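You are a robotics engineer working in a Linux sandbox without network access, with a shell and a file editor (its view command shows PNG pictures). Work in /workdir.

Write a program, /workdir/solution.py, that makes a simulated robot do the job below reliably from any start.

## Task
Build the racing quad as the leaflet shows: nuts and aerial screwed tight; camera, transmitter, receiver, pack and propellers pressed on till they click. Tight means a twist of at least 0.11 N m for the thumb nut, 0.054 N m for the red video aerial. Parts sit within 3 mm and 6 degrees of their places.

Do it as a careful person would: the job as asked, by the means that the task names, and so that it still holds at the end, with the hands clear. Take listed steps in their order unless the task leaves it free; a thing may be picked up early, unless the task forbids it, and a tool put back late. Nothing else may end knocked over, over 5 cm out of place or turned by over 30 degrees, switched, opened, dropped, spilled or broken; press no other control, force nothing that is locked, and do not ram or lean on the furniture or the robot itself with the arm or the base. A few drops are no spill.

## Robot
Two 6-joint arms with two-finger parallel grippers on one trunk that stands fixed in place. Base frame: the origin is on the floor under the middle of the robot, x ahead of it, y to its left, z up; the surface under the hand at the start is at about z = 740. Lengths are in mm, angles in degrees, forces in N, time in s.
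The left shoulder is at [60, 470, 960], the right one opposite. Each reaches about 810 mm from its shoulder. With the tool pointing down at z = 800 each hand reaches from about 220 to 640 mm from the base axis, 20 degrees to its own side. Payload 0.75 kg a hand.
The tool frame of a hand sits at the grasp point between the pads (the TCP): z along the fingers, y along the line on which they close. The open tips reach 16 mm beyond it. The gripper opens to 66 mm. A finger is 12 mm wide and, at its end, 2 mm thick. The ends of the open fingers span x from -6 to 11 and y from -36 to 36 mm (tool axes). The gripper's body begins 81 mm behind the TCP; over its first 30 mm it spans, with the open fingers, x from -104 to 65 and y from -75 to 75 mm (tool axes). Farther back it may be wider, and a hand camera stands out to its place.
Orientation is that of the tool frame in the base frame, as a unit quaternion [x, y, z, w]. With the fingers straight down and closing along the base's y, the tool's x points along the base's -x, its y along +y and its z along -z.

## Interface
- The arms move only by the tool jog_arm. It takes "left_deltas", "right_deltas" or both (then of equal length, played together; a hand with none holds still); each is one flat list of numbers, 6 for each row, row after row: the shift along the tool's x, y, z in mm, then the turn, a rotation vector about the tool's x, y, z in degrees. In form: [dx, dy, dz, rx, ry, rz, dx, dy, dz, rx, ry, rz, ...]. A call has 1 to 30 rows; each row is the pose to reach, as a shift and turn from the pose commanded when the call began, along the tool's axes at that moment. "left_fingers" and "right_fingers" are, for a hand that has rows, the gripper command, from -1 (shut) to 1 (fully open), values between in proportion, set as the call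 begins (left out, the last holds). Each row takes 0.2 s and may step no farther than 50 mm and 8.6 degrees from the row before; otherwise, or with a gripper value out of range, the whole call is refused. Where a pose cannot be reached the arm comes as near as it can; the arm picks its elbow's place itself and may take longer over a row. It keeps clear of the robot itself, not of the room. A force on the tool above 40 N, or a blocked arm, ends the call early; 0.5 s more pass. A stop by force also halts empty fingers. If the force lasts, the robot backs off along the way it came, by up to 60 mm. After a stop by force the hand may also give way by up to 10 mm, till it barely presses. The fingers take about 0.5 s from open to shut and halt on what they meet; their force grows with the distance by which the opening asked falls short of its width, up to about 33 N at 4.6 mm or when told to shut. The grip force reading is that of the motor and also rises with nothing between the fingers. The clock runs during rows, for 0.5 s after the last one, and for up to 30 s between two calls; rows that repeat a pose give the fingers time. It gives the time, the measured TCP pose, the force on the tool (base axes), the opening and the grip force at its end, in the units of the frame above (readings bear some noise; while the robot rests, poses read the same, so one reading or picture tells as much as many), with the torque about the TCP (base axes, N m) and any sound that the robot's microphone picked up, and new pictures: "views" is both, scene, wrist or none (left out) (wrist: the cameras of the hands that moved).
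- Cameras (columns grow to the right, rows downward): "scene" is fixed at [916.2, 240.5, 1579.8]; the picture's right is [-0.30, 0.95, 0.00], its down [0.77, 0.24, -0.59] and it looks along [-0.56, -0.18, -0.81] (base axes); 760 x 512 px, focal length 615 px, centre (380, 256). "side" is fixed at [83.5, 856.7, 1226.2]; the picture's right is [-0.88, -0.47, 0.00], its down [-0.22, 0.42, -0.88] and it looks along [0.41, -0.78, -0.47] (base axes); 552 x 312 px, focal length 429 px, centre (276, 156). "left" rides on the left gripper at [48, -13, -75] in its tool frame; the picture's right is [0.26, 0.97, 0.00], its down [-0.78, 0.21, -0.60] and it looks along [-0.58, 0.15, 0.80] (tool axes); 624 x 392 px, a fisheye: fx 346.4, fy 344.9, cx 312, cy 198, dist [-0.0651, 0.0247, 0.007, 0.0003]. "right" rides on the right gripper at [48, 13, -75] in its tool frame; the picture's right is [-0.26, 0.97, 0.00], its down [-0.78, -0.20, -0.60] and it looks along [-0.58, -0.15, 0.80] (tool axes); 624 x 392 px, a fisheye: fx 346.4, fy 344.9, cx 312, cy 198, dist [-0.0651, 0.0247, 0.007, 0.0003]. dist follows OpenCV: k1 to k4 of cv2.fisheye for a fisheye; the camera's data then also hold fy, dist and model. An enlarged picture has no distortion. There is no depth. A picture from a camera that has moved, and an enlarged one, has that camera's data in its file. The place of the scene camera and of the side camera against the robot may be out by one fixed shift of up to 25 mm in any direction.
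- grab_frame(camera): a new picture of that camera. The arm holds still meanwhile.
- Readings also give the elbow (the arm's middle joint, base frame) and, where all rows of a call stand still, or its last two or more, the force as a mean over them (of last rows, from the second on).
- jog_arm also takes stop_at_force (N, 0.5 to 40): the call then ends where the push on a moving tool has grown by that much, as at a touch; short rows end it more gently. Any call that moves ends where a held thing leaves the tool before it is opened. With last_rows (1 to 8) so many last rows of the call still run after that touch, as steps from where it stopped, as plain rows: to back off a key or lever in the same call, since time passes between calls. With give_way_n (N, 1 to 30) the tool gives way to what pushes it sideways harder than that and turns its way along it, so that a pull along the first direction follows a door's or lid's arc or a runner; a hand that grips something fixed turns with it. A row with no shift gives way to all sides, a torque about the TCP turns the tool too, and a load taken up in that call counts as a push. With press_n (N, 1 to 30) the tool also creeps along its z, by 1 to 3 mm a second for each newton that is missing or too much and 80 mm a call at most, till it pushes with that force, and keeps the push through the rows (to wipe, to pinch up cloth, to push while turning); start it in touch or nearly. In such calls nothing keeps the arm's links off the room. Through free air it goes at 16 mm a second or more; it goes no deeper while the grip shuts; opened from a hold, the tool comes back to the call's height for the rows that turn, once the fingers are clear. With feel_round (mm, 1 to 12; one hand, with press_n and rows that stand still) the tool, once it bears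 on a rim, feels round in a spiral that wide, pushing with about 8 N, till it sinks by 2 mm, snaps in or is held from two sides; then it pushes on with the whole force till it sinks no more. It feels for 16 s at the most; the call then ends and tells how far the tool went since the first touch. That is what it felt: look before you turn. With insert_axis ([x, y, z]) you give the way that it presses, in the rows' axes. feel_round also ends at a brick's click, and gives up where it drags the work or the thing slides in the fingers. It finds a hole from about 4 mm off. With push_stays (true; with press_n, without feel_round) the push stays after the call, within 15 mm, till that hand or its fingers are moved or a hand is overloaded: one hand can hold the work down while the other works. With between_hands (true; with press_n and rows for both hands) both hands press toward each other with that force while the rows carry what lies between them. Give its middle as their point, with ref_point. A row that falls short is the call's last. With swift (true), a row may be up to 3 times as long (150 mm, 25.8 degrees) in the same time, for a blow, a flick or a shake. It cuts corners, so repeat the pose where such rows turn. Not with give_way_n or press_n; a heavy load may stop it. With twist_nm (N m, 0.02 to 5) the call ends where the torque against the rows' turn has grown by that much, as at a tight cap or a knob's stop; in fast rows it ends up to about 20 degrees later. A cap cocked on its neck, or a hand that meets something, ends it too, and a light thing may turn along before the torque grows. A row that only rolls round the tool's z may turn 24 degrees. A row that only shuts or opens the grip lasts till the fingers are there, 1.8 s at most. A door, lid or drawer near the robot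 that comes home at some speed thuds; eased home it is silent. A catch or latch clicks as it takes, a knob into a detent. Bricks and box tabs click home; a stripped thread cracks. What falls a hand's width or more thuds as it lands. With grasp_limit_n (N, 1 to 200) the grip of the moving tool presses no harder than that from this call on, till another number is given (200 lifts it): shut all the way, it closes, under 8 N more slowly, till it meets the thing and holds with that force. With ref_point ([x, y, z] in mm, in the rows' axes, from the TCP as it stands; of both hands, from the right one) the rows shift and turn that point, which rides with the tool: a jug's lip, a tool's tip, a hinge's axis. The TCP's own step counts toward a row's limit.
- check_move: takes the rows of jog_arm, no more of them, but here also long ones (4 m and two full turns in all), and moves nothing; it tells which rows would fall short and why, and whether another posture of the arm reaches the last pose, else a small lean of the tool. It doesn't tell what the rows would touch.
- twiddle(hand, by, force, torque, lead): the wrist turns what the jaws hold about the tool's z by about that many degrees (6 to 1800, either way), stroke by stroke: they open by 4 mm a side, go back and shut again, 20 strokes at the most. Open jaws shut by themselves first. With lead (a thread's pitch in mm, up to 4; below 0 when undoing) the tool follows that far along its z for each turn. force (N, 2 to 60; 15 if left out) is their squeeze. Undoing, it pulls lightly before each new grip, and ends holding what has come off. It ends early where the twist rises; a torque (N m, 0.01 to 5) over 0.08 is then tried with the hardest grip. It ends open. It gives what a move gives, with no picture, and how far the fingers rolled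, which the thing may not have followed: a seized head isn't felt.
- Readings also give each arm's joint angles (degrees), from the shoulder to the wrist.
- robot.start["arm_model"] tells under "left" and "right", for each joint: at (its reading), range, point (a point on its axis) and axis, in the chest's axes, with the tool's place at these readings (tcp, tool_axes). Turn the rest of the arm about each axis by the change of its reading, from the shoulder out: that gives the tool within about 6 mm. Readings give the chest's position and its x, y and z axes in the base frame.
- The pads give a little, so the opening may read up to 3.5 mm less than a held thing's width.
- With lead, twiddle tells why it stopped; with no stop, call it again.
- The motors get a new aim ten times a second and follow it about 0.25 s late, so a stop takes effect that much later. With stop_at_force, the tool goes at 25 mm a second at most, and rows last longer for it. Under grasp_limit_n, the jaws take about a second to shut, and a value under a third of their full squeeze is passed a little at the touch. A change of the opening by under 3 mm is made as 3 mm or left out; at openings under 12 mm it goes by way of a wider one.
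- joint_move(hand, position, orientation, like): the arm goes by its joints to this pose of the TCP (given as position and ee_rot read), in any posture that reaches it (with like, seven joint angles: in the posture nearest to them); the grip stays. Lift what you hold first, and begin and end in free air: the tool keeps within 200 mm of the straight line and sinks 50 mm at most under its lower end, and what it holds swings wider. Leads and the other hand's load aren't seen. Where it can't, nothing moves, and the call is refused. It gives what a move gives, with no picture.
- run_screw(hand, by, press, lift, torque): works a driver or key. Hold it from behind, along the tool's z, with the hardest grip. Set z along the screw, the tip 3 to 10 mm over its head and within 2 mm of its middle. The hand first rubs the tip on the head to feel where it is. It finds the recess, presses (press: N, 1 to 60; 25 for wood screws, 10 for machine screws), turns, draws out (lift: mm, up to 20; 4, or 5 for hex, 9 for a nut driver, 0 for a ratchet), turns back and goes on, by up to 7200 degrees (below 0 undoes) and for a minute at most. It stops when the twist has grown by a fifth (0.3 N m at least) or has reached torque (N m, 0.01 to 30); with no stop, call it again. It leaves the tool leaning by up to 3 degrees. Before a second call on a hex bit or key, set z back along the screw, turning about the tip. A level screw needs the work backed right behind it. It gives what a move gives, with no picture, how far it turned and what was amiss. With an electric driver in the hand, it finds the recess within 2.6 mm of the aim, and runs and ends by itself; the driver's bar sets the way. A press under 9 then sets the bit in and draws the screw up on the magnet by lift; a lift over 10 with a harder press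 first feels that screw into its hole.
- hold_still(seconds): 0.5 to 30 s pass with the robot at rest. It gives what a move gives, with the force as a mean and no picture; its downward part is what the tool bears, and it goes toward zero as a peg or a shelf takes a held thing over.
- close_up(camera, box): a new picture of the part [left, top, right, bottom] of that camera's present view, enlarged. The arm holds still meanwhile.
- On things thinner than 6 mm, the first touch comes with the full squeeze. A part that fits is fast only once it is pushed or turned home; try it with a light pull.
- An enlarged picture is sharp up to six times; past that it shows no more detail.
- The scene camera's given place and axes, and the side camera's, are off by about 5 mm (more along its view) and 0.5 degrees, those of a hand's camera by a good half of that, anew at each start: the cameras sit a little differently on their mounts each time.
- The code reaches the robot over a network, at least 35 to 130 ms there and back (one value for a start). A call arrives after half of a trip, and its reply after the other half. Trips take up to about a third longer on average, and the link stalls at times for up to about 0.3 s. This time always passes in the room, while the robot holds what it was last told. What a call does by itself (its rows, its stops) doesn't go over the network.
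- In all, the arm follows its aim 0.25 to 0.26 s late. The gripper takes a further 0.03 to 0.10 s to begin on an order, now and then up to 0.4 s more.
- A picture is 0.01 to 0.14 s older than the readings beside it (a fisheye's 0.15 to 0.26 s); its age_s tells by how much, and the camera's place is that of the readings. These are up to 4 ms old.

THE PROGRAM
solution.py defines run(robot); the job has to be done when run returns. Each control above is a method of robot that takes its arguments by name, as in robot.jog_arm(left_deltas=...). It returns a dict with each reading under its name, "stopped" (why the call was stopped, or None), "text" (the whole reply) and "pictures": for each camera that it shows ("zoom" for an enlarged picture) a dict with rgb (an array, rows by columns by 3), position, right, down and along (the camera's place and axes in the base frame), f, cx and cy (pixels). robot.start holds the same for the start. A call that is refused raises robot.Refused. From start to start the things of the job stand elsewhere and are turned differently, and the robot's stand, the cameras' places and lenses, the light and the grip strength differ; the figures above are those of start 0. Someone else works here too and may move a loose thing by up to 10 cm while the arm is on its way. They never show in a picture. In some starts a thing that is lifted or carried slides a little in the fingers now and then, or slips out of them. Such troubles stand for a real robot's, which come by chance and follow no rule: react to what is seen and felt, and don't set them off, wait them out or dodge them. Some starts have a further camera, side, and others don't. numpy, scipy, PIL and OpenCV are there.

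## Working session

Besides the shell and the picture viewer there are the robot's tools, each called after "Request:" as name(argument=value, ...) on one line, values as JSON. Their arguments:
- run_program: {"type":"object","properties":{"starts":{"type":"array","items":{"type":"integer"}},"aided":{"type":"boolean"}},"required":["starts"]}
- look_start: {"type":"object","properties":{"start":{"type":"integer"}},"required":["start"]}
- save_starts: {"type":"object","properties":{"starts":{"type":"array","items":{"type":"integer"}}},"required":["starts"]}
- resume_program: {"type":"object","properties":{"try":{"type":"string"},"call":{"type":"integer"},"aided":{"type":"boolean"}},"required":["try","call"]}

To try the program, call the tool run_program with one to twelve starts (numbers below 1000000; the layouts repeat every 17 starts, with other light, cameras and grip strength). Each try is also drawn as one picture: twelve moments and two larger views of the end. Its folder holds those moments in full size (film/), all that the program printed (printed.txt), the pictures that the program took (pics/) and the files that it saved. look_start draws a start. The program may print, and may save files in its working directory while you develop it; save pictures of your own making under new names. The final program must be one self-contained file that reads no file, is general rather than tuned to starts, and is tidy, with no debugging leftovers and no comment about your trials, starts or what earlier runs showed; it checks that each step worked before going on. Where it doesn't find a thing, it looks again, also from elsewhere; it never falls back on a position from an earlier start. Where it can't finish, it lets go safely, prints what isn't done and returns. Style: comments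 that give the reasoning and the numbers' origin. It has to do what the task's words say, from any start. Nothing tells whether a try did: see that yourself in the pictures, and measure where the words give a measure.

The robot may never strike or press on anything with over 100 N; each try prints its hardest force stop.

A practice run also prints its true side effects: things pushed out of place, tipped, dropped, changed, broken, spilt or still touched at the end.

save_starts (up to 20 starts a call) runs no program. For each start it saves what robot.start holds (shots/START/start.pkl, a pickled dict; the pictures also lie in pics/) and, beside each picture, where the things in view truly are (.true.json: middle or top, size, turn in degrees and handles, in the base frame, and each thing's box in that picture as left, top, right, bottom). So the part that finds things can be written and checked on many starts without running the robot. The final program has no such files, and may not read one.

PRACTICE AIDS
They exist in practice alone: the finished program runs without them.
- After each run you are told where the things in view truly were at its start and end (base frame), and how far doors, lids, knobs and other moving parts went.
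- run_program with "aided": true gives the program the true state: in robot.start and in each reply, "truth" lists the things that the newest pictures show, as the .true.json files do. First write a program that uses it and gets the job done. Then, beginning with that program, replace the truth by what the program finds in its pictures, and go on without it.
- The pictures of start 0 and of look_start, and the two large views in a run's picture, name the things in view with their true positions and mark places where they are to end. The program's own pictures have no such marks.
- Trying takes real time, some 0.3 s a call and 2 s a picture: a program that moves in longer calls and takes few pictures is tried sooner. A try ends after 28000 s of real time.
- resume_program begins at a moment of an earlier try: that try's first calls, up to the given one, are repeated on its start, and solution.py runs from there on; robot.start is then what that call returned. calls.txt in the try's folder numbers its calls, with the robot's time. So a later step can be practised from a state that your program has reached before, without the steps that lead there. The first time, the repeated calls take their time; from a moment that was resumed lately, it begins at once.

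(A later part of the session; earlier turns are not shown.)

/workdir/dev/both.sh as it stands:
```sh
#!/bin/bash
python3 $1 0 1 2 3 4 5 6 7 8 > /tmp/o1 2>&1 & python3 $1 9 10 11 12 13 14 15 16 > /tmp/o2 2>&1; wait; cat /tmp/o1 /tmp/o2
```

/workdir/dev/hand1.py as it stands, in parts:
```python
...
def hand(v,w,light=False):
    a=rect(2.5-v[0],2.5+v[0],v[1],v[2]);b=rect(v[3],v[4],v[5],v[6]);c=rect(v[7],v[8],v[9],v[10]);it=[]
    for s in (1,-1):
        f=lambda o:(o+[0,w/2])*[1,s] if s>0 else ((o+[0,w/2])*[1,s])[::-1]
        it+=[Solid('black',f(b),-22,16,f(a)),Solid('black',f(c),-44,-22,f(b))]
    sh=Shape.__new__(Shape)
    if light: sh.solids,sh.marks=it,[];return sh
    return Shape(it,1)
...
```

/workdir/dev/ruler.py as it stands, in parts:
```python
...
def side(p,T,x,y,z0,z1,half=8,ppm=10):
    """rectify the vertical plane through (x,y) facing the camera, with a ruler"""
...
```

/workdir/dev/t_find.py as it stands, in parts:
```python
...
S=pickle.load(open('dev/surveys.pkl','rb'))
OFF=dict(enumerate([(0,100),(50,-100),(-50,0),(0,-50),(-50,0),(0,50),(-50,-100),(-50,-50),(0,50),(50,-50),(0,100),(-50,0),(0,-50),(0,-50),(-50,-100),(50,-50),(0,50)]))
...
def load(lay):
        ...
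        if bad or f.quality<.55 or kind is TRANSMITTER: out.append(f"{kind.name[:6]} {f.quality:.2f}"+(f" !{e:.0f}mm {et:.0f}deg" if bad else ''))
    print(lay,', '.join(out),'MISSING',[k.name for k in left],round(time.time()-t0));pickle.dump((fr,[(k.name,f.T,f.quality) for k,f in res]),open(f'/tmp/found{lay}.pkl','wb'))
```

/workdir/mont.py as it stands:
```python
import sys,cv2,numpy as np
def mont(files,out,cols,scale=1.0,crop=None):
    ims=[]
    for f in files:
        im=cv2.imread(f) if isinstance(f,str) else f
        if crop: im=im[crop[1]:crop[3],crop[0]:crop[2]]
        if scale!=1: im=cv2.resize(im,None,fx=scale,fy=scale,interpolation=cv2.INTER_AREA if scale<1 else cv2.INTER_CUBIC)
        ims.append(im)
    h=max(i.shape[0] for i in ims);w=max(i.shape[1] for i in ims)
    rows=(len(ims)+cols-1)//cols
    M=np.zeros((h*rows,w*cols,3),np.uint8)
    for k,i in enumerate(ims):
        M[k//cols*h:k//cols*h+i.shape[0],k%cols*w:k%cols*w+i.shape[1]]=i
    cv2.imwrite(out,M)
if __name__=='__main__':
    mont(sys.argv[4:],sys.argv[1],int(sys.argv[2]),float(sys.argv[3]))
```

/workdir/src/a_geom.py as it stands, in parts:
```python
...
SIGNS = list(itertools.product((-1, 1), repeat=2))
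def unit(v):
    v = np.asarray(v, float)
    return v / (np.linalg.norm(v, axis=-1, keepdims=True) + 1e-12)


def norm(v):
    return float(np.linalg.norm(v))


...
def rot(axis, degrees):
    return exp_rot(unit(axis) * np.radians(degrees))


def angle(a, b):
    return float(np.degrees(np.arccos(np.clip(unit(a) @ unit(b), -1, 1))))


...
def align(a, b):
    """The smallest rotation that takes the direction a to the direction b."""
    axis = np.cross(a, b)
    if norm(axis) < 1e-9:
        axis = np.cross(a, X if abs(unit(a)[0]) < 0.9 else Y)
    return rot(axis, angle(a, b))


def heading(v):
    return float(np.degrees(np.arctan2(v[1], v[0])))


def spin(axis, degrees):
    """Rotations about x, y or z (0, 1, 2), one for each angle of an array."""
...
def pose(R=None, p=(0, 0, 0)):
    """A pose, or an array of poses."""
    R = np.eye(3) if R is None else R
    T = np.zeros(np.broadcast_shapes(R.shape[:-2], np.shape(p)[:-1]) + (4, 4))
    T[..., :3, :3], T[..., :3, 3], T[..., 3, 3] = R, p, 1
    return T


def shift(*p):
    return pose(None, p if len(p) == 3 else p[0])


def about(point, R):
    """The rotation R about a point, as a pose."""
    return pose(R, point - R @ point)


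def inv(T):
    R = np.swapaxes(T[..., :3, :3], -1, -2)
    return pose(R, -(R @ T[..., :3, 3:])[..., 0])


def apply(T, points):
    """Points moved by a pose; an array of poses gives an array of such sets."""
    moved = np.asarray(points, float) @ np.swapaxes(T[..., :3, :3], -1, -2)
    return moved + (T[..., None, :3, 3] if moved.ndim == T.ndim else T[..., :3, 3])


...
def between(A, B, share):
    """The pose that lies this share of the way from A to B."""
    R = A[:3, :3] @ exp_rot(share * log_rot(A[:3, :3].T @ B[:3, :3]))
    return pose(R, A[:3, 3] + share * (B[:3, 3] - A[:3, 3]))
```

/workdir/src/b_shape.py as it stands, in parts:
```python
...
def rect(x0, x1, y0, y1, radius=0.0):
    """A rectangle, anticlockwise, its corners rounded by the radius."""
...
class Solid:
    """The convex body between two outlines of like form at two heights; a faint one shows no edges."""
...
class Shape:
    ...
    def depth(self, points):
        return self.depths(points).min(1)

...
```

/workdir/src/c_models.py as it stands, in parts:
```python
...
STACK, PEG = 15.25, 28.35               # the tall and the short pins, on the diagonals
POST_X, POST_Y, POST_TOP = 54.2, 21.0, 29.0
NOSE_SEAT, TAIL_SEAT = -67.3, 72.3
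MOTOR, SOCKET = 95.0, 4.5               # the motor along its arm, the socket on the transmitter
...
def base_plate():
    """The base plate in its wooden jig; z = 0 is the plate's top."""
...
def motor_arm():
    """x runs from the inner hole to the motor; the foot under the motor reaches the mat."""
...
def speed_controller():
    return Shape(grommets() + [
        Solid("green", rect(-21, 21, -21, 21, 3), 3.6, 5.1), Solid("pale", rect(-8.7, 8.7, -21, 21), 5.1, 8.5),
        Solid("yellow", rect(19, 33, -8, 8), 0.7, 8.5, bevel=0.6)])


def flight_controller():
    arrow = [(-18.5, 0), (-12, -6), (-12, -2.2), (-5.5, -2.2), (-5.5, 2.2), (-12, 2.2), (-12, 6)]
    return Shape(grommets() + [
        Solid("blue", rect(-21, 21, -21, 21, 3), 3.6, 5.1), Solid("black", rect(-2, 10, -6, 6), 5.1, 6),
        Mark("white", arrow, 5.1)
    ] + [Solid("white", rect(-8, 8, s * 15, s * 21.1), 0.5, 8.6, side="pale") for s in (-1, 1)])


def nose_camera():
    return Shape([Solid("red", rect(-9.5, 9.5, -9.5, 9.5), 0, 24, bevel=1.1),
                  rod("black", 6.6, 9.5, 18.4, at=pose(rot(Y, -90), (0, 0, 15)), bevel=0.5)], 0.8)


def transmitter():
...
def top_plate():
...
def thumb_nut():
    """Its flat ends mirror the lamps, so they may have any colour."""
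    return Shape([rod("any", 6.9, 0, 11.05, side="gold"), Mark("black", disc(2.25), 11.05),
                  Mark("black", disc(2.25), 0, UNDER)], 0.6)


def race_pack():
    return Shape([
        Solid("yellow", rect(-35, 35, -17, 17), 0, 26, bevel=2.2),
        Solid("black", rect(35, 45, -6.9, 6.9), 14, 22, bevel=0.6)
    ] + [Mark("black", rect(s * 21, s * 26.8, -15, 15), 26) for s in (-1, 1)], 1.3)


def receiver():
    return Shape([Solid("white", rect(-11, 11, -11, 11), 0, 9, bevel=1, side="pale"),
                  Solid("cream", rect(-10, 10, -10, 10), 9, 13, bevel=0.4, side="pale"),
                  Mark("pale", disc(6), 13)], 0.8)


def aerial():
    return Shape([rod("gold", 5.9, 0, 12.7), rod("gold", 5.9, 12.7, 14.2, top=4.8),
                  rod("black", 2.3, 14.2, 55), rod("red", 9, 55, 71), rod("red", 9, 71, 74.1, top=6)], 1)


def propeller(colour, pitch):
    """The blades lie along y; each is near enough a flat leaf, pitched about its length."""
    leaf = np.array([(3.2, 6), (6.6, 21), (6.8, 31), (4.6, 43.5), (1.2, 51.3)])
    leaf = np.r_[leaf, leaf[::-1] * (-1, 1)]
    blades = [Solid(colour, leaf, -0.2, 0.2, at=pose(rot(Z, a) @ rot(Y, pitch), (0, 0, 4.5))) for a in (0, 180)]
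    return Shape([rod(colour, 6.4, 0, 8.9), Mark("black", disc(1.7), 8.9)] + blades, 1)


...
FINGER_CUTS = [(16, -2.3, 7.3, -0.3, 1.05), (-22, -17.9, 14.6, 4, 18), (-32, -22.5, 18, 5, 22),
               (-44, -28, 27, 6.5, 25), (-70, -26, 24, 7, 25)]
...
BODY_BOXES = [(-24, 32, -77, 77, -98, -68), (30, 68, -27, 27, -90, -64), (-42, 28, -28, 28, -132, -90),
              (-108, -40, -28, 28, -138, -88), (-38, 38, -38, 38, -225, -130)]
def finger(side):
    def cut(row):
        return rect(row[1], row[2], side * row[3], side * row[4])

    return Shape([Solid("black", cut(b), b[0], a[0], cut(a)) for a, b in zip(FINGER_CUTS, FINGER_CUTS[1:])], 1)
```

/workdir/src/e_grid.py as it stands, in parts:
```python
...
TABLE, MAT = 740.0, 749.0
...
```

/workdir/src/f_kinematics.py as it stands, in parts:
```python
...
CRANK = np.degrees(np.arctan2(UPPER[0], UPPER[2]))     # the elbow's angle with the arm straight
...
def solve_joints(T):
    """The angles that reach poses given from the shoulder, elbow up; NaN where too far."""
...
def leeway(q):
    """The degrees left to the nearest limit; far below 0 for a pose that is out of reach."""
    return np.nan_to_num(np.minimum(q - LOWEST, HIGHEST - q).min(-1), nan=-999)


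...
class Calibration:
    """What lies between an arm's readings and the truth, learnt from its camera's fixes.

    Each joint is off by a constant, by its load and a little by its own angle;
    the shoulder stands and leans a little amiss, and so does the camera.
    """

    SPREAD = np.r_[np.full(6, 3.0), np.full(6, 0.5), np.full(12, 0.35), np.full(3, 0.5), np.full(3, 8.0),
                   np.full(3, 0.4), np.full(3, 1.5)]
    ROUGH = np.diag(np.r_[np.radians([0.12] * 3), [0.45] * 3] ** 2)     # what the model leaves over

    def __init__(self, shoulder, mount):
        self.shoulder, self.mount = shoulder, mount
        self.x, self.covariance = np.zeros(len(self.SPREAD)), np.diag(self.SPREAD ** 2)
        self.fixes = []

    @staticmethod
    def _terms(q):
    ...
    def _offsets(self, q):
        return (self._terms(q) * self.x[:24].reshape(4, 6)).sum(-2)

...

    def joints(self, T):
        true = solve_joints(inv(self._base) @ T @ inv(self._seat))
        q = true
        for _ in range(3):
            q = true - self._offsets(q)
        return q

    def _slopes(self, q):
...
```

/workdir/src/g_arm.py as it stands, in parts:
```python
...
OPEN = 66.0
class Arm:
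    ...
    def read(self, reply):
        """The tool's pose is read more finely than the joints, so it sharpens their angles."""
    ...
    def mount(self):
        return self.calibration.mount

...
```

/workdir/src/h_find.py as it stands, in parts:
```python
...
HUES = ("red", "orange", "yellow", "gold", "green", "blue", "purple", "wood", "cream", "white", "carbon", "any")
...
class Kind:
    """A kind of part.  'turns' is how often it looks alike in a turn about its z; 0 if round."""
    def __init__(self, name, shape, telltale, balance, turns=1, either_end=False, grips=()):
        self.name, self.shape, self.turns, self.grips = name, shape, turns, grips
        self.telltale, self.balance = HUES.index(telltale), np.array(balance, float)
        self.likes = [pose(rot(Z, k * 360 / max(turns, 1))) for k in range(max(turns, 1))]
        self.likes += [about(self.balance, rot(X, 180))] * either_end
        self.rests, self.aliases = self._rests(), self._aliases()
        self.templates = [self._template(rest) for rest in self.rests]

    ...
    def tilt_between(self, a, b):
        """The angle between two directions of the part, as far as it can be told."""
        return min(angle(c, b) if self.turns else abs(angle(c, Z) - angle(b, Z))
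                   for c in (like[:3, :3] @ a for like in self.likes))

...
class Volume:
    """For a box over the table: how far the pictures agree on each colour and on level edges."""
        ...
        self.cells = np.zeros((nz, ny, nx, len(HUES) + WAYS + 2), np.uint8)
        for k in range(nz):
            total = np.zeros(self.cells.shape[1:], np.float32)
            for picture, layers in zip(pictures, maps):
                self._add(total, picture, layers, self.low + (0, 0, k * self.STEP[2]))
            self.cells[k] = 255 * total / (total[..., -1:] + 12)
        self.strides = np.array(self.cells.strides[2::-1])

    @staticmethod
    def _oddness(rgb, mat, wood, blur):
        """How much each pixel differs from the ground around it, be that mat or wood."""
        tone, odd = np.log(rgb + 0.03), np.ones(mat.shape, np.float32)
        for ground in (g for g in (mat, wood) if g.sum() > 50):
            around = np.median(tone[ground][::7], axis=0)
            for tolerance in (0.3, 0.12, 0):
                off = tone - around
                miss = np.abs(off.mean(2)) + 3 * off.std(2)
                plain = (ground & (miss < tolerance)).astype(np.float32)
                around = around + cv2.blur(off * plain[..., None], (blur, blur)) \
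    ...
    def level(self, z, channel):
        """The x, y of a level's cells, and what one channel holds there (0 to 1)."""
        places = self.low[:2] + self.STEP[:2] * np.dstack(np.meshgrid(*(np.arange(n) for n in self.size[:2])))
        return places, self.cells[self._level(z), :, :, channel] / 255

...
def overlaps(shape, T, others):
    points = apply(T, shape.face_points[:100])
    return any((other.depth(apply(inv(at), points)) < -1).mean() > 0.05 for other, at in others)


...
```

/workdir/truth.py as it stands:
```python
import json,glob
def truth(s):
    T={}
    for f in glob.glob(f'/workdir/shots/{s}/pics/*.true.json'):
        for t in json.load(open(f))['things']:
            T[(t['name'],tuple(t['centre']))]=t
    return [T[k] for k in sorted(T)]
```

View /workdir/pics/m.png

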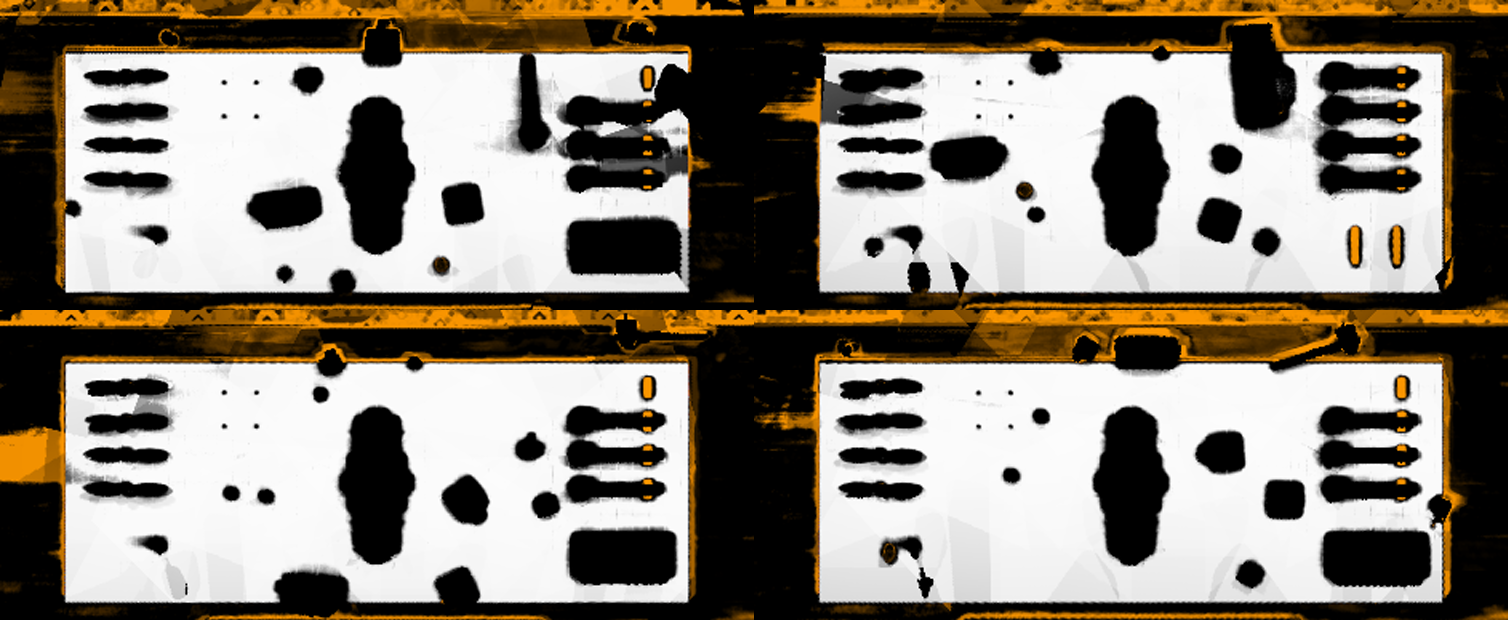

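```bash
cd /workdir && cat > src/i_kit.py <<'E'
# ============================================================================
# The parts, and where each may be gripped.
# ============================================================================
FINGERS = {side: finger(side) for side in (-1, 1)}
PAD = np.array([2.5, 0, 12.0])          # the middle of what touches: 4 mm behind the tips, in the tool's frame


class Grips:
    """All the ways to hold a shape: poses of the tool in the shape's frame, widths and costs.

    A row names the middle between two faces, their axis, their distance and a cost.
    The axis None stands for every diameter of something that is round about z.
    """

    STEP = 10

    def __init__(self, shape, rows):
        tools, extras = [], []
        for centre, axis, width, cost in rows:
            for y in spin(2, np.arange(0, 360, 15)) @ Y if axis is None else (axis, -axis):
                z = np.array([rot(y, a) @ (X if y[2] else Z) for a in range(0, 360, self.STEP)])
                R = np.stack([np.cross(y, z), np.tile(y, (len(z), 1)), z], -1)
                tools.append(pose(R, centre - R @ PAD))
                extras += [(width, cost)] * len(z)
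        self.tools, (self.widths, self.costs) = np.concatenate(tools), np.array(extras, float).T
        points = np.r_[shape.face_points[:250], shape.vertices]
        self.costs[self._pinched(apply(inv(self.tools), points), self.widths[:, None])] = np.inf

    @staticmethod
    def _pinched(points, widths):
        """Whether the fingers would close on something other than the faces, or the body meet the part."""
        x, y, z = np.moveaxis(points, -1, 0)
        cuts = np.array(FINGER_CUTS[::-1]).T
        x0, x1, y0 = (np.interp(z, cuts[0], column) for column in cuts[1:4])
        return ((z < 17) & (x > x0 - 1) & (x < x1 + 1) & (np.abs(y) - widths / 2 > y0 + 1.2) | (z < -55)).any(1)

    def rolled(self, steps):
        """For each grip, the index of the one that comes in so many steps farther round its axis."""
        count, index = 360 // self.STEP, np.arange(len(self.tools))
        return index - index % count + (index + steps) % count


BASE = Kind("base plate", base_plate(), "red", (0, 0, -3))
MOTOR_ARM = Kind("motor arm", motor_arm(), "red", (80, 0, 9), grips=[
    ((36, 0, 3.5), Y, 13.1, 0), ((62, 0, 3.5), Y, 13.1, 0.2), ((72, 0, 3.5), Y, 13.1, 0.4),
    ((MOTOR, 0, 16), None, 24.1, 1.5), ((62, 0, 3), Z, 6.5, 2)])
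CONTROLLER = Kind("speed controller", speed_controller(), "green", (2, 0, 4.5), grips=[
    ((0, 0, 6), Y, 42, 0), ((0, 0, 7.5), Y, 42, 0.5)])
FLIGHT = Kind("flight controller", flight_controller(), "blue", (0, 0, 4.5), grips=[
    ((0, 0, 6), Y, 42.2, 0), ((0, 0, 7.5), Y, 42.2, 0.5)])
CAMERA = Kind("camera", nose_camera(), "red", (-1, 0, 12), grips=[
    ((0, 0, 18), Y, 19, 0), ((0, 0, 13), Y, 19, 0.1), ((3, 0, 17), Y, 19, 0.2), ((-3, 0, 17), Y, 19, 0.2),
    ((-4.45, 0, 15), X, 27.9, 0.6), ((-4.45, 2.5, 17.5), X, 27.9, 0.8), ((-4.45, -2.5, 17.5), X, 27.9, 0.8),
    ((0, 0, 12), Z, 24, 0.3)])
TRANSMITTER = Kind("transmitter", transmitter(), "gold", (0.5, 0, 8), grips=[
    ((x, 0, 11), Y, 24, 0) for x in (-4, 0, 4)] + [((0, y, 11), X, 22.2, 0) for y in (-4, 0, 4)] + [
    ((SOCKET, 0, 23.5), None, 5.8, 1.5)])
TOP = Kind("top plate", top_plate(), "orange", (0, 0, 2), grips=[
    ((4, 0, 9), Y, 41.2, 0), ((4, 0, 10.5), Y, 41.2, 0.4), ((0, 0, 2), Y, 56.2, 1)])
NUT = Kind("thumb nut", thumb_nut(), "gold", (0, 0, 5.525), 0, True, grips=[
    ((0, 0, 6.5), None, 13.8, 0), ((0, 0, 8.5), None, 13.8, 0.3)])
PACK = Kind("pack", race_pack(), "yellow", (0.5, 0, 13), grips=[
    ((0, 0, 18), Y, 34, 0), ((0, 0, 13), Y, 34, 0.3), ((0, 0, 13), Z, 26, 0.3)])
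RECEIVER = Kind("receiver", receiver(), "cream", (0, 0, 6), 4, grips=[
    ((0, 0, z), axis, 22, cost) for axis in (X, Y) for z, cost in ((7, 0), (9.5, 0.5))])
AERIAL = Kind("aerial", aerial(), "red", (0, 0, 36), 0, grips=[((0, 0, 63), None, 18, 0)])
PROPELLER_GRIPS = [((0, 0, 6), X, 12.8, 0), ((0, 0, 7.5), X, 12.8, 0.5)]
PURPLE = Kind("purple propeller", propeller("purple", -21), "purple", (0, 0, 4.5), 2, grips=PROPELLER_GRIPS)
GREEN = Kind("green propeller", propeller("green", 21), "green", (0, 0, 4.5), 2, grips=PROPELLER_GRIPS)
KIT = [TOP, PACK, AERIAL, FLIGHT, CONTROLLER, CAMERA, TRANSMITTER, RECEIVER] + 2 * [PURPLE, GREEN] \
    + 4 * [MOTOR_ARM, NUT]


E
python3 - <<'E'
import re
p='/workdir/src/h_find.py';s=open(p).read()
s=s.replace("self.name, self.shape, self.turns, self.grips = name, shape, turns, grips","self.name, self.shape, self.turns = name, shape, turns\n        self.grips = Grips(shape, grips) if grips else None")
open(p,'w').write(s)
p='/workdir/src/f_kinematics.py';s=open(p).read()
s=s.replace('''    def joints(self, T):
        true = solve_joints(inv(self._base) @ T @ inv(self._seat))
        q = true
        for _ in range(3):
            q = true - self._offsets(q)
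        return q
''','''    def joints(self, T, rounds=3):
        """The readings at which the tool is truly there; with no rounds, good to a degree or two."""
        true = solve_joints(inv(self._base) @ T @ inv(self._seat))
        q = true - self._offsets(self.MIDDLE)
        for _ in range(rounds):
            q = true - self._offsets(q)
        return q
''')
s=s.replace('''    @staticmethod
    def _terms(q):
        a = np.radians(q - (0, 30, 70, 0, 70, 0))''','''    def _terms(self, q):
        a = np.radians(q - self.MIDDLE)''')
s=s.replace('''    ROUGH = np''','''    MIDDLE = np.array([0, 30, 70, 0, 70, 0.0])
    ROUGH = np''')
open(p,'w').write(s)
E
cat > src/j_bench.py <<'E'
# ============================================================================
# What lies on the bench, and how much room it leaves a hand.
# ============================================================================
MAT_HALF = np.array([150.0, 390.0])     # the jig is in the middle of the mat
LEAFLET = 172.0                         # this far behind the jig's middle it rises, leaning away at 45 degrees


class Thing:
    """A part: its pose (None while it is not known) and, once it is mounted, its seat."""

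    def __init__(self, kind, T=None):
        self.kind, self.shape, self.T, self.seat = kind, kind.shape, T, None
        self.failed = []                # grips that did not work

    @property
    def centre(self):
        return apply(self.T, self.shape.centre)


def skin(solids, step):
    """Points about a step apart all over the sides of four-sided solids."""
    points = []
    for solid in solids:
        for face in solid.faces:
            a, b, c, d = solid.vertices[list(face)]
            u, v = (np.linspace(0, 1, int(max(norm(p), norm(q)) / step) + 2)[:, None]
                    for p, q in ((b - a, c - d), (d - a, c - b)))
            points.append(((1 - v[:, None]) * (a + u * (b - a)) + v[:, None] * (d + u * (c - d))).reshape(-1, 3))
    return np.unique(np.concatenate(points).round(1), axis=0)


FINGER_SKIN = np.r_[skin(FINGERS[1].solids[:1], 5.5), skin(FINGERS[1].solids[1:], 11)]
BODY_SKIN = skin([Solid("black", rect(*box[:4]), *box[4:]) for box in BODY_BOXES], 22)
SLACK = 5.0                             # each open finger stands this far off the part


class Relief:
    """The height of everything, on a 1 mm grid, with its outlines grown by several margins."""

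    LOW, HIGH = np.array([0, -660]), np.array([900, 660])
    MARGINS = (2, 4, 7, 16)

    def __init__(self, heights):
        self.maps = {}
        for k in range(1, self.MARGINS[-1] + 1):
            heights = cv2.dilate(heights, cv2.getStructuringElement(cv2.MORPH_CROSS if k % 2 else cv2.MORPH_RECT, (3, 3)))
            if k in self.MARGINS:
                self.maps[k] = heights

    @classmethod
    def cells(cls, points):
        size = cls.HIGH - cls.LOW
        x, y = (np.clip(points[..., k] + (0.5 - cls.LOW[k]), 0, size[k] - 1).astype(np.int32) for k in (0, 1))
        return x * size[1] + y

    def over(self, points, margin):
        """The least height of each set of points over the relief."""
        return (points[..., 2] - self.maps[margin].take(self.cells(points))).min(-1)

    def crowding(self, tools, widths):
        """A cost for each pose of a hand that opens round so wide a part; infinite without room."""
        cost = np.full(len(tools), np.inf)
        tools, widths = tools.astype(np.float32), np.broadcast_to(widths, len(tools))
        body = apply(tools, BODY_SKIN)
        free = np.nonzero(self.over(body, 7) > 3)[0]
        # The points of the tips are taken twice: open, and where they close.
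        local = np.r_[FINGER_SKIN + SLACK * Y, FINGER_SKIN[FINGER_SKIN[:, 2] > 15] + 2 * Y]
        local = local + np.minimum(widths[free], OPEN - 2 * SLACK)[:, None, None] / 2 * Y
        local = np.concatenate([local, local * (1, -1, 1)], 1).astype(np.float32)
        fingers = local @ np.swapaxes(tools[free, :3, :3], 1, 2) + tools[free, None, :3, 3]
        tight, near, far = (self.over(fingers, margin) for margin in self.MARGINS[:3])
        cost[free] = np.where(tight > 0.8, 0, np.inf) + 0.6 * np.maximum(2 - tight, 0) + 1.2 * (near < 0.5) \
            + 0.4 * (far < 0.5) + 0.1 * np.clip(12 - self.over(body[free], 16), 0, 12)
        return cost

    def passes(self, tools, width, load=None):
        """For each pose, whether a hand and the points that it carries are well clear of everything."""
        fingers = FINGER_SKIN + width / 2 * Y
        points = np.r_[BODY_SKIN, fingers, fingers * (1, -1, 1), np.zeros((0, 3)) if load is None else load]
        return self.over(apply(tools, points), 16) > 14


class Bench:
    """The base plate in its jig, the parts, and the fixed things around them."""

    def __init__(self, base):
        self.base = Thing(BASE, base)
        self.things = [Thing(kind) for kind in KIT]
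        self.middle = base[:2, 3].copy()
        places = np.dstack(np.meshgrid(*map(np.arange, Relief.LOW, Relief.HIGH), indexing="ij"))
        x, y = np.moveaxis(places, -1, 0)
        self.ground = np.where(self.on_mat(places), MAT, TABLE).astype(np.float32)
        behind = (x > self.middle[0] + LEAFLET) & (np.abs(y - self.middle[1]) < 220)
        self.ground[behind] += x[behind] - self.middle[0] - LEAFLET + 5
        # The robot's own platform, and the column of each arm.
        self.ground[x < 165] = 865
        self.ground[np.hypot(x - 60, np.abs(y) - 470) < 105] = 1000
        self.bare = self.on_mat(places)

    def on_mat(self, points):
        return (np.abs(points[..., :2] - self.middle) < MAT_HALF).all(-1)

    @property
    def box(self):
        """Where parts may lie: from the table's near edge to the leaflet, and 80 mm past the mat's ends."""
        return self.middle - (215, MAT_HALF[1] + 80), self.middle + (LEAFLET, MAT_HALF[1] + 80)

    def known(self, *but):
        return [thing for thing in [self.base] + self.things if thing.T is not None and thing not in but]

    def others(self, *but):
        return [(thing.shape, thing.T) for thing in self.known(*but)]

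    def heights(self, things):
        heights = self.ground.copy()
        for thing in things:
            points = apply(thing.T, np.r_[thing.shape.face_points, thing.shape.edge_points])
            np.maximum.at(heights.reshape(-1), Relief.cells(points), points[:, 2])
        return heights

    def relief(self, *but):
        return Relief(self.heights(self.known(*but)))

    def note_clutter(self, pictures):
        """Whatever is seen on the mat and is no part is a rest or a pin, up to 12 mm high."""
        volume = Volume(pictures, *self.box, self.on_mat, self.others(), MAT + 12)
        back = np.array([[0, 1, Relief.LOW[1] - volume.low[1]], [1, 0, Relief.LOW[0] - volume.low[0]]])[::-1] / 2
        bare, seen, wood = (cv2.warpAffine(
            volume.level(z, channel)[1], back, self.ground.shape[::-1], flags=cv2.INTER_LINEAR | cv2.WARP_INVERSE_MAP)
            for z, channel in ((MAT, -2), (MAT, -1), (MAT + 7, HUES.index("wood"))))
        inner = cv2.erode(self.bare.astype(np.uint8), np.ones((17, 17), np.uint8)) > 0
        parts = Relief(self.heights(self.known()) - self.ground)
        self.ground[inner & (wood > 0.5) & (parts.maps[2] == 0)] = MAT + 8
        self.ground[inner & (seen > 0.6) & (bare < 0.55 * seen) & (parts.maps[16] == 0)] = MAT + 12
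        self.bare &= bare > 0.45


E
cat > src/k_plan.py <<'E'
# ============================================================================
# Planning.  A part often cannot go to its seat in one grip: it lies on its
# side, or only the other arm reaches the seat.  So the cheapest chain of grips
# is sought, with the part set down on bare mat in between.
# ============================================================================
Plan = collections.namedtuple("Plan", "cost arm grip goal direct")


def awkwardness(arm, tools):
    """A cost for each pose of the tool; infinite where the arm cannot be there, and 40 mm higher."""
    q = arm.calibration.joints(tools, 0)
    room = np.minimum(leeway(q), leeway(arm.calibration.joints(shift(0, 0, 40) @ tools, 0)) + 2)
    lean = np.degrees(np.arccos(np.clip(-tools[..., 2, 2], -1, 1)))
    dip = np.degrees(np.arccos(np.clip(-(tools[..., :3, :3] @ arm.mount[:3, 2])[..., 2], -1, 1)))
    # A nearly straight elbow or wrist moves coarsely, and a camera that looks along the bench sees little.
    cost = (lean / 40) ** 2 + (dip / 70) ** 4 + (np.maximum(36 - q[..., 2] + CRANK, 0) / 12) ** 2 \
        + (np.maximum(35 - q[..., 4], 0) / 15) ** 2 + (np.maximum(15 - room, 0) / 12) ** 2
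    return np.where(room > 4, cost, np.inf)


def grip_costs(arms, kind, poses, relief, among=None):
    """The cost of each grip (last index) for each arm (middle index) on a part in each of these poses."""
    grips = kind.grips
    costs = np.full((len(poses), len(arms), len(grips.tools)), np.inf)
    down = np.einsum("ki,gij->kgj", poses[:, 2, :3], grips.tools[:, :3, :3])
    usable = (down[..., 2] < -0.6) & (np.abs(down[..., 1]) < 0.45) & np.isfinite(grips.costs)
    k, g = np.nonzero(usable if among is None else usable & among)
    tools = poses[k] @ grips.tools[g]
    each = np.stack([awkwardness(arm, tools) for arm in arms], 1) + (grips.costs[g] + 5 * down[k, g, 1] ** 2)[:, None]
    reached = np.nonzero(np.isfinite(each).any(1))[0]
    for part in np.array_split(reached, len(reached) // 300 + 1):
        each[part] += relief.crowding(tools[part], grips.widths[g[part]])[:, None]
    costs[k, :, g] = each
    return costs


def free_spots(bench, thing, arms, aside):
    """Poses on bare mat in which to set a part down: for each turn, the best for both arms and for either.

    A part that is to stay 'aside' keeps out of the square that the finished quad fills.
    """
    kind, poses = thing.kind, []
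    free = bench.bare & (bench.heights(bench.known(thing)) <= MAT)
    if aside:
        free[:, np.abs(np.arange(Relief.LOW[1], Relief.HIGH[1]) - bench.middle[1]) < 135] = False
    room = cv2.distanceTransform(cv2.morphologyEx(free.astype(np.uint8), cv2.MORPH_OPEN, np.ones((5, 5), np.uint8)),
                                 cv2.DIST_L2, 3)
    places = np.stack(np.meshgrid(*(m + np.arange(-h, h, 12) for m, h in zip(bench.middle, MAT_HALF)), [MAT]), -1)
    places = places.reshape(-1, 3)
    far = np.array([np.linalg.norm(places - arm.shoulder, axis=1) for arm in arms])
    wishes = [np.maximum(far.max(0), 540)] + [np.abs(d - 480) + 0.3 * far.max(0) for d in far]
    # Set down upright, or lying as it does, or on a flat side.
    rests = [rest for rest in kind.rests if rest[2, 2] > 0.99 or kind is not AERIAL and (
        np.abs(rest[2, :3]).max() > 0.98 and rest[2, 2] > -0.5 or kind.tilt_between(rest[2, :3], thing.T[2, :3]) < 20)]
    for rest in rests:
        for turn in range(0, 360, 20) if kind.turns or rest[2, 2] < 0.99 else (0,):
            T = pose(rot(Z, turn)) @ rest
            least = room.take(Relief.cells(places[:, None] + apply(T, kind.shape.edge_points[:60]))).min(1)
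            for wish, count in zip(wishes, (3, 1, 1)):
                worth = np.where(least > 9, 3 * np.minimum(least, 35) - wish, -np.inf)
                for _ in range(count):
                    best = worth.argmax()
                    if np.isfinite(worth[best]):
                        poses.append(shift(places[best]) @ T)
                        worth[np.linalg.norm(places - places[best], axis=1) < 90] = -np.inf
    return np.reshape(poses, (-1, 4, 4))


def plan(bench, arms, thing, goals=None, without=()):
    """The first leg of the cheapest way to one of the goals, or with none to a place aside."""
    kind, relief = thing.kind, bench.relief(thing, *without)
    grips = kind.grips
    first = grip_costs(arms, kind, thing.T[None], relief)[0]
    for tool in thing.failed:
        first += 2.5 * (np.abs(grips.tools[:, :3, :3] - tool[:3, :3]).max((1, 2)) < 0.25)
    aside = goals is None
    goals = free_spots(bench, thing, arms, True) if aside else goals
    last = grip_costs(arms, kind, goals, relief)
    if not np.isfinite(first).any() or not np.isfinite(last).any():
        return None
    # The grip at the seat counts most, since that is where precision is needed.
    last *= 1 if aside else 1.5
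    ahead = last.min(0)
    if aside or (first + ahead).min() < first.min() + ahead.min() + RELAY:
        spots = np.zeros((0, 4, 4))
    else:
        spots = free_spots(bench, thing, arms, False)
    take = grip_costs(arms, kind, spots, relief)
    # Let go up to 20 degrees short of lying flat, a part drops the rest of the way.
    shorts = [(grips.rolled(k), 0.5 * k * k) for k in ((-2, -1, 0, 1, 2) if kind is not AERIAL else (0,))]
    leave = np.min([take[..., index] + cost for index, cost in shorts], 0)
    via = np.full((len(spots) + 1, *ahead.shape), np.inf)
    for _ in range(3):
        via[:-1] = leave + RELAY + (take + np.minimum(ahead, via.min(0))).min((1, 2))[:, None, None]
    total = first + np.minimum(ahead, via.min(0))
    if not np.isfinite(total).any():
        return None
    a, g = np.unravel_index(total.argmin(), total.shape)
    if ahead[a, g] <= via[:, a, g].min():
        return Plan(total[a, g], arms[a], g, goals[last[:, a, g].argmin()], not aside)
    k = via[:, a, g].argmin()
    index = min(shorts, key=lambda short: take[k, a, short[0][g]] + short[1])[0]
    return Plan(total[a, g], arms[a], g, spots[k] @ grips.tools[index[g]] @ inv(grips.tools[g]), False)


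RELAY = 3.0                             # the cost of one more setting down


E
cat > dev/t_plan.py <<'E'
exec(open('/workdir/dev/t_find.py').read().split("if __name__")[0])
class A:
    def __init__(s,k,lay):
        s.side=('left','right')[k];s.shoulder=np.array([60,470.*(1-2*k),960]);s.mount=S[lay]['mount'][k];s.calibration=Calibration(s.shoulder,s.mount);s.calibration.x=S[lay]['x'][k]
def bench_of(lay):
    fr,found=pickle.load(open(f'dev/found/found{lay}.pkl','rb'));B=Bench(fr)
    for n,T,q in found: next(t for t in B.things if t.kind.name==n and t.T is None).T=T
    f=f'/tmp/clutter{lay}.pkl'
    if not os.path.exists(f):
        B.note_clutter(load(lay)[0]);pickle.dump((B.ground,B.bare),open(f,'wb'))
    B.ground,B.bare=pickle.load(open(f,'rb'));return B,[A(0,lay),A(1,lay)]
def yaws(T,n=24): return T@pose(spin(2,np.arange(n)*360/n))
def steps(B):
    b=B.base.T
    for sx,sy in SIGNS: yield MOTOR_ARM,(b@pose(rot(Z,heading((sx,sy))),(sx*STACK,sy*STACK,0)))[None]
    for k,p in ((CONTROLLER,(0,0,5)),(FLIGHT,(0,0,14)),(TRANSMITTER,(TAIL_SEAT,0,0)),(CAMERA,(NOSE_SEAT,0,0)),(TOP,(0,0,29))): yield k,(b@shift(p))[None]
    for sx,sy in SIGNS: G=yaws(b@shift(sx*POST_X,sy*POST_Y,32),1);yield NUT,np.r_[G,G@NUT.likes[1]]
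    yield RECEIVER,yaws(b@shift(-50,0,32),4)
    yield PACK,(b@shift(4,0,32))[None]
    yield AERIAL,yaws(b@shift(76.8,0,18),1)
    for sx,sy in SIGNS: yield PURPLE if sx==sy else GREEN,yaws(b@shift(sx*82.4,sy*82.4,22.1))
if __name__=='__main__':
  for lay in map(int,sys.argv[1:]):
    B,arms=bench_of(lay);t0=time.time();out=[]
    for kind,goals in steps(B):
        C=[t for t in B.things if t.kind is kind and t.T is not None and t.seat is None]
        if not C: out.append(kind.name[:5]+' unseen');continue
        th=min(C,key=lambda t:norm(t.centre-goals[0][:3,3]));txt=''
        for leg in range(5):
            p=plan(B,arms,th,goals)
            if p is None:
                rel=B.relief(th);txt+=' NONE(%s%s)'%('' if np.isfinite(grip_costs(arms,kind,th.T[None],rel)).any() else 'pick','' if np.isfinite(grip_costs(arms,kind,goals,rel)).any() else 'seat');break
            G=kind.grips.tools[p.grip];txt+=f"{p.arm.side[0]}{angle((th.T@G)[:3,2],-Z):.0f}>{angle((p.goal@G)[:3,2],-Z):.0f}"+('b' if kind.grips.costs[p.grip]>=1 else '')+' '
            if leg==0: c=p.cost
            if p.direct: txt+=f'c{c:.0f}';break
            r=min(kind.rests,key=lambda r:kind.tilt_between(r[2,:3],p.goal[2,:3]));T=p.goal
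            up=min((l[:3,:3]@r[2,:3] for l in kind.likes),key=lambda u:angle(u,T[2,:3])) if kind.turns or abs(r[2,2])>.9 else unit(T[2,:3]*[1,1,0])
            T=about(apply(T,kind.balance),align(T[:3,:3]@up,Z))@T;th.T=shift(0,0,MAT-apply(T,kind.shape.vertices)[:,2].min())@T
        th.T=p.goal if p else goals[0];th.seat=1;out.append(kind.name[:3]+':'+txt)
    print(lay,OFF[lay],' | '.join(out),round(time.time()-t0),flush=True)
E
time python3 dev/t_plan.py 0 9
```

```text
0 (0, 100) mot:l5>0 c1 | mot:l1>0 c1 | mot:l30>30b c8 | mot:l1>0 c1 | spe:l6>20 c1 | fli:l0>0 c0 | tra:r11>10 r40>30 l20>20b c17 | cam:l10>10 c1 | top:l0>0 c0 | thu: NONE(pick) | thu: NONE(pick) | thu:r2>0 l20>20 c6 | thu:r2>0 l30>30 c6 | rec: NONE(pickseat) | pac: NONE(pick) | aer:r10>10 l20>20 c4 | pur: NONE(pick) | gre: NONE(pick) | gre:r40>40 c5 | pur:r1>0 l30>30 c7 5
9 (50, -50) mot:l37>40b r5>0 c12 | mot:l9>10b c4 | mot:l30>25 r23>20b c10 | mot:l30>30b c7 | spe: NONE() | fli:l30>30 r10>10 c8 | tra: NONE(seat) | cam:r13>40 r40>50 c11 | top: NONE() | thu:r1>0 c1 | thu:r10>10 c1 | thu: NONE(pick) | thu:r39>40 c7 | rec: NONE(seat) | pac:r23>10 c3 | aer:r30>30 c1 | pur: NONE(pick) | gre: NONE(pick) | gre:r19>20 c3 | pur:r1>0 l30>30 c10 6
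real	0m29.819s
user	0m29.476s
sys	0m0.289s
```

```bash
cd /workdir && cat > /tmp/d.py <<'E'
exec(open('/workdir/dev/t_plan.py').read().split("\nif __name__")[0])
ims=[]
for lay in (0,9):
    B,arms=bench_of(lay);H=B.heights(B.known());im=cv2.applyColorMap(np.clip((H-735)*5,0,255).astype(np.uint8),cv2.COLORMAP_JET);im[B.ground!=Bench(B.base.T).ground]=255;ims.append(im[220:740,60:1260])
    for t in B.things:
        if t.T is None: continue
        rel=B.relief(t);g=t.kind.grips;tools=t.T@g.tools;ok=(tools[:,2,2]<-.6)&np.isfinite(g.costs)&(abs(tools[:,2,1])<.45)
        aw=np.minimum(*[awkwardness(a,tools) for a in arms]);cr=rel.crowding(tools,g.widths)
        if not np.isfinite((aw+cr)[ok]).any(): print(lay,t.kind.name,t.centre,t.T[2,2:],ok.sum(),np.isfinite(aw[ok]).sum(),np.isfinite(cr[ok]).sum())
mont(ims,'pics/m.png',1)
E
python3 /tmp/d.py
```

```text
0 purple propeller [ 445.8  -210.64  761.17] [  1.   756.72] 44 40 0
0 green propeller [ 361.36 -210.27  761.27] [  1.   756.82] 44 44 0
0 purple propeller [ 445.8  -210.64  761.17] [  1.   756.72] 44 40 0
0 green propeller [ 361.37 -210.27  761.24] [  1.   756.79] 44 44 0
0 thumb nut [605.31 -14.11 754.94] [  1.   749.41] 528 6 0
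0 thumb nut [605.31 -14.11 754.94] [  1.   749.41] 528 6 0
9 purple propeller [ 527.9  -350.8   761.59] [  1.   757.15] 44 44 0
9 green propeller [ 401.4  -350.38  761.2 ] [  1.   756.75] 44 44 0
9 purple propeller [ 527.89 -350.8   761.61] [  1.   757.16] 44 44 0
9 green propeller [ 401.36 -350.55  761.25] [  1.  756.8] 44 44 0
9 thumb nut [ 357.52 -396.14  745.31] [  1.   739.79] 528 435 0
9 thumb nut [ 357.53 -396.15  745.3 ] [  1.   739.78] 528 435 0
```

View /workdir/pics/m.png

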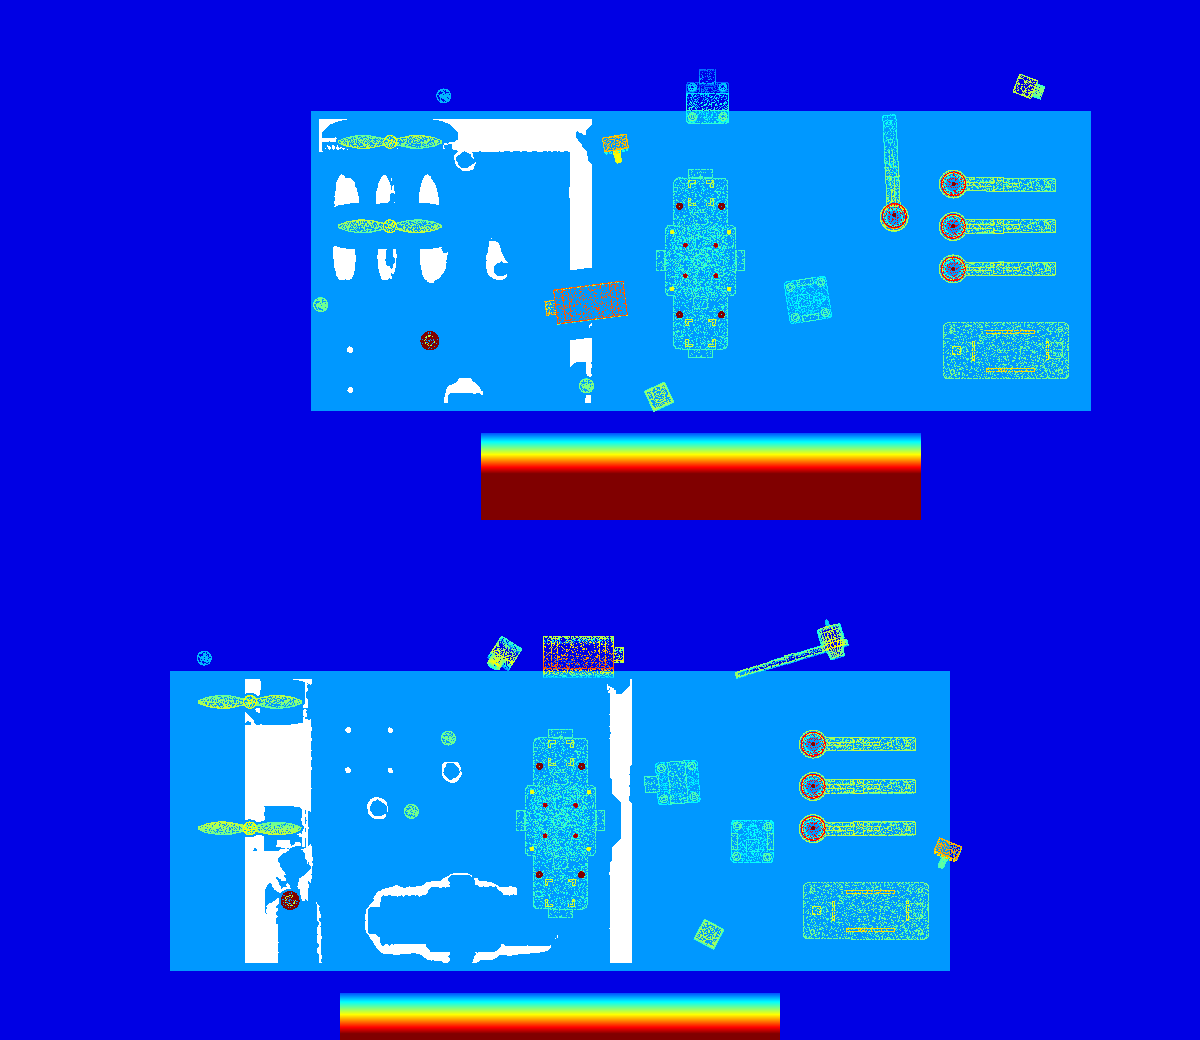

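```bash
cd /workdir && python3 - <<'E'
p='/workdir/src/h_find.py';s=open(p).read()
s=s.replace('''    points = apply(T, shape.face_points[:100])
    return any((other.depth(apply(inv(at), points)) < -1).mean() > 0.05 for other, at in others)''','''    """Whether a thing would reach well into one of the others."""
    points = shape.face_points[:150] - 2.2 * shape.face_normals[:150]
    points = apply(T, points[shape.depth(points) < -1])
    return any((other.depth(apply(inv(at), points)) < -0.7).mean() > 0.05 for other, at in others)''')
open(p,'w').write(s)
p='/workdir/src/j_bench.py';s=open(p).read()
s=s.replace("back = np.array([[0, 1, Relief.LOW[1] - volume.low[1]], [1, 0, Relief.LOW[0] - volume.low[0]]])[::-1] / 2","back = np.c_[np.eye(2)[::-1], Relief.LOW - volume.low[:2]] / volume.STEP[0]")
open(p,'w').write(s)
p='/workdir/dev/t_find.py';s=open(p).read()
s=s.replace("f'/tmp/found{lay}.pkl'","f'dev/found/found{lay}.pkl'").replace("    print(lay,', '.join(out)","    out+=['DUP '+a.name for (a,f),(b,g) in itertools.combinations(res,2) if a is b and norm(f.T[:3,3]-g.T[:3,3])<10]\n    print(lay,', '.join(out)")
open(p,'w').write(s)
E
python3 - <<'E'
exec(open('/workdir/dev/lib.py').read())
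for k in set(KIT):
    sh=k.shape;p=sh.face_points[:150]-2.2*sh.face_normals[:150];print(k.name,(sh.depth(p)<-1).sum(),end='; ')
E
rm /tmp/clutter*; dev/both.sh dev/t_find.py
```

```text
flight controller 37; speed controller 63; aerial 113; receiver 104; top plate 4; green propeller 29; thumb nut 115; motor arm 102; purple propeller 26; transmitter 106; camera 121; pack 136; 0 green  0.81 !0mm 180deg, transm 0.59 MISSING [] 22
1 transm 0.54 MISSING ['speed controller'] 27
2 transm 0.52 MISSING [] 22
3 speed  0.50, motor  0.48, transm 0.57 MISSING [] 23
4 speed  0.50, transm 0.45 MISSING [] 31
5 motor  0.55, thumb  0.55 MISSING ['speed controller', 'transmitter'] 32
6 purple 0.72 !0mm 179deg, speed  0.54, thumb  0.53, transm 0.50 MISSING [] 20
7 flight 0.53, transm 0.55, thumb  0.50 !3mm -9deg MISSING [] 22
8 transm 0.60 MISSING [] 25
9 motor  0.54, transm 0.58 MISSING [] 25
10 transm 0.57 MISSING ['motor arm'] 31
11 speed  0.51, transm 0.57, thumb  0.53 MISSING [] 20
12 speed  0.52, transm 0.51 MISSING [] 21
13 transm 0.50 !4mm 3deg MISSING [] 27
14 transm 0.45 MISSING [] 30
15 speed  0.48, transm 0.53 MISSING [] 21
16 speed  0.54 MISSING ['transmitter'] 31
```

```bash
cd /workdir && python3 - <<'E'
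p='/workdir/src/h_find.py';s=open(p).read()
s=s.replace("2.2 * shape.face_normals[:150]","1.5 * shape.face_normals[:150]")
open(p,'w').write(s)
p='/workdir/src/i_kit.py';s=open(p).read()
s=s.replace('(0, 0, 4.5), 2, grips=PROPELLER_GRIPS)','(0, 0, 4.45), 2, True, PROPELLER_GRIPS)')
open(p,'w').write(s)
E
python3 dev/t_find.py 0 10 & python3 dev/t_find.py 6; wait; cat dev/t_miss.py; python3 -c "
from truth import truth
for t in truth(10):
    if 'arm' in t['name'] or 'top' in t['name']: print(t)"
```

```text
6 speed  0.54, thumb  0.53, transm 0.50 MISSING [] 20
0 transm 0.59 MISSING [] 22
10 transm 0.57 MISSING ['motor arm'] 32
__name__='y';exec(open('/workdir/dev/t_small.py').read())
ims=[]
for a in sys.argv[1:]:
    lay,nm=a.split(':');lay=int(lay);P,fr,d,_=cached(lay);res=pickle.load(open(f'/tmp/found{lay}.pkl','rb'))[1];K=next(k for k in ALL if k.name.startswith(nm))
    W=np.array([t['centre'] for t in truth(lay) if t['name']==NAMES[K.name]])+[*d,0];have=[apply(T,K.shape.centre) for n,T,q in res if n==K.name]
    w=max(W,key=lambda w:min([norm(w-h) for h in have]+[99]));others=[(BASE.shape,fr)]+[(KINDS[n].shape,T) for n,T,q in res if norm(apply(T,KINDS[n].shape.centre)-w)>12]
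    V=Volume(P,w[:2]-K.shape.radius-15,w[:2]+K.shape.radius+15,ONMAT(fr[:2,3]),others);G=V.guesses(K,1,K.telltale);print(a,w-[*fr[:2,3],0]);F=[]
    for s,T in (G[0] if G else []):
        B=best_views(P,K.shape,T);f=fit(K.shape,T,B,belief(8,3),4,nearby(K.shape,T,others),300);F.append(f)
        print('  ',round(s,2),(apply(T,K.shape.centre)-w).round(1),T[:3,2].round(2),'->',(apply(f.T,K.shape.centre)-w).round(1),f.T[:3,2].round(2),round(f.edges,2),round(f.colours,2),round(f.length),len(B))
    T=max(F,key=lambda f:f.quality).T if F else shift(w-K.shape.centre)
    ims+=[draw(p,[(K.shape,T)],crop=1,size=200) for p in (best_views(P,K.shape,T)*4)[:4]]
mont(ims,'pics/m.png',8)
{'name': 'motor arm', 'centre': [362.0, 396.0, 768.0], 'size': [116.0, 28.0, 39.0], 'yaw': -90.0, 'tilt': 0, 'foot_top_z': [749.0, 788.0], 'box': [407, -11, 522, 51]}
{'name': 'motor arm', 'centre': [404.0, 396.0, 768.0], 'size': [116.0, 28.0, 39.0], 'yaw': -90.0, 'tilt': 0, 'foot_top_z': [749.0, 788.0], 'box': [397, 32, 508, 88]}
{'name': 'motor arm', 'centre': [446.0, 396.0, 768.0], 'size': [116.0, 28.0, 39.0], 'yaw': -90.0, 'tilt': 0, 'foot_top_z': [749.0, 788.0], 'box': [385, 75, 494, 123]}
{'name': 'motor arm', 'centre': [488.0, 396.0, 768.0], 'size': [116.0, 28.0, 39.0], 'yaw': -90.0, 'tilt': 0, 'foot_top_z': [749.0, 788.0], 'box': [373, 115, 478, 158]}
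{'name': 'top plate', 'centre': [446.0, 231.0, 759.0], 'size': [56.0, 125.0, 12.0], 'yaw': 14.0, 'tilt': 6, 'foot_top_z': [749.0, 770.0], 'box': [195, 29, 342, 95]}
```

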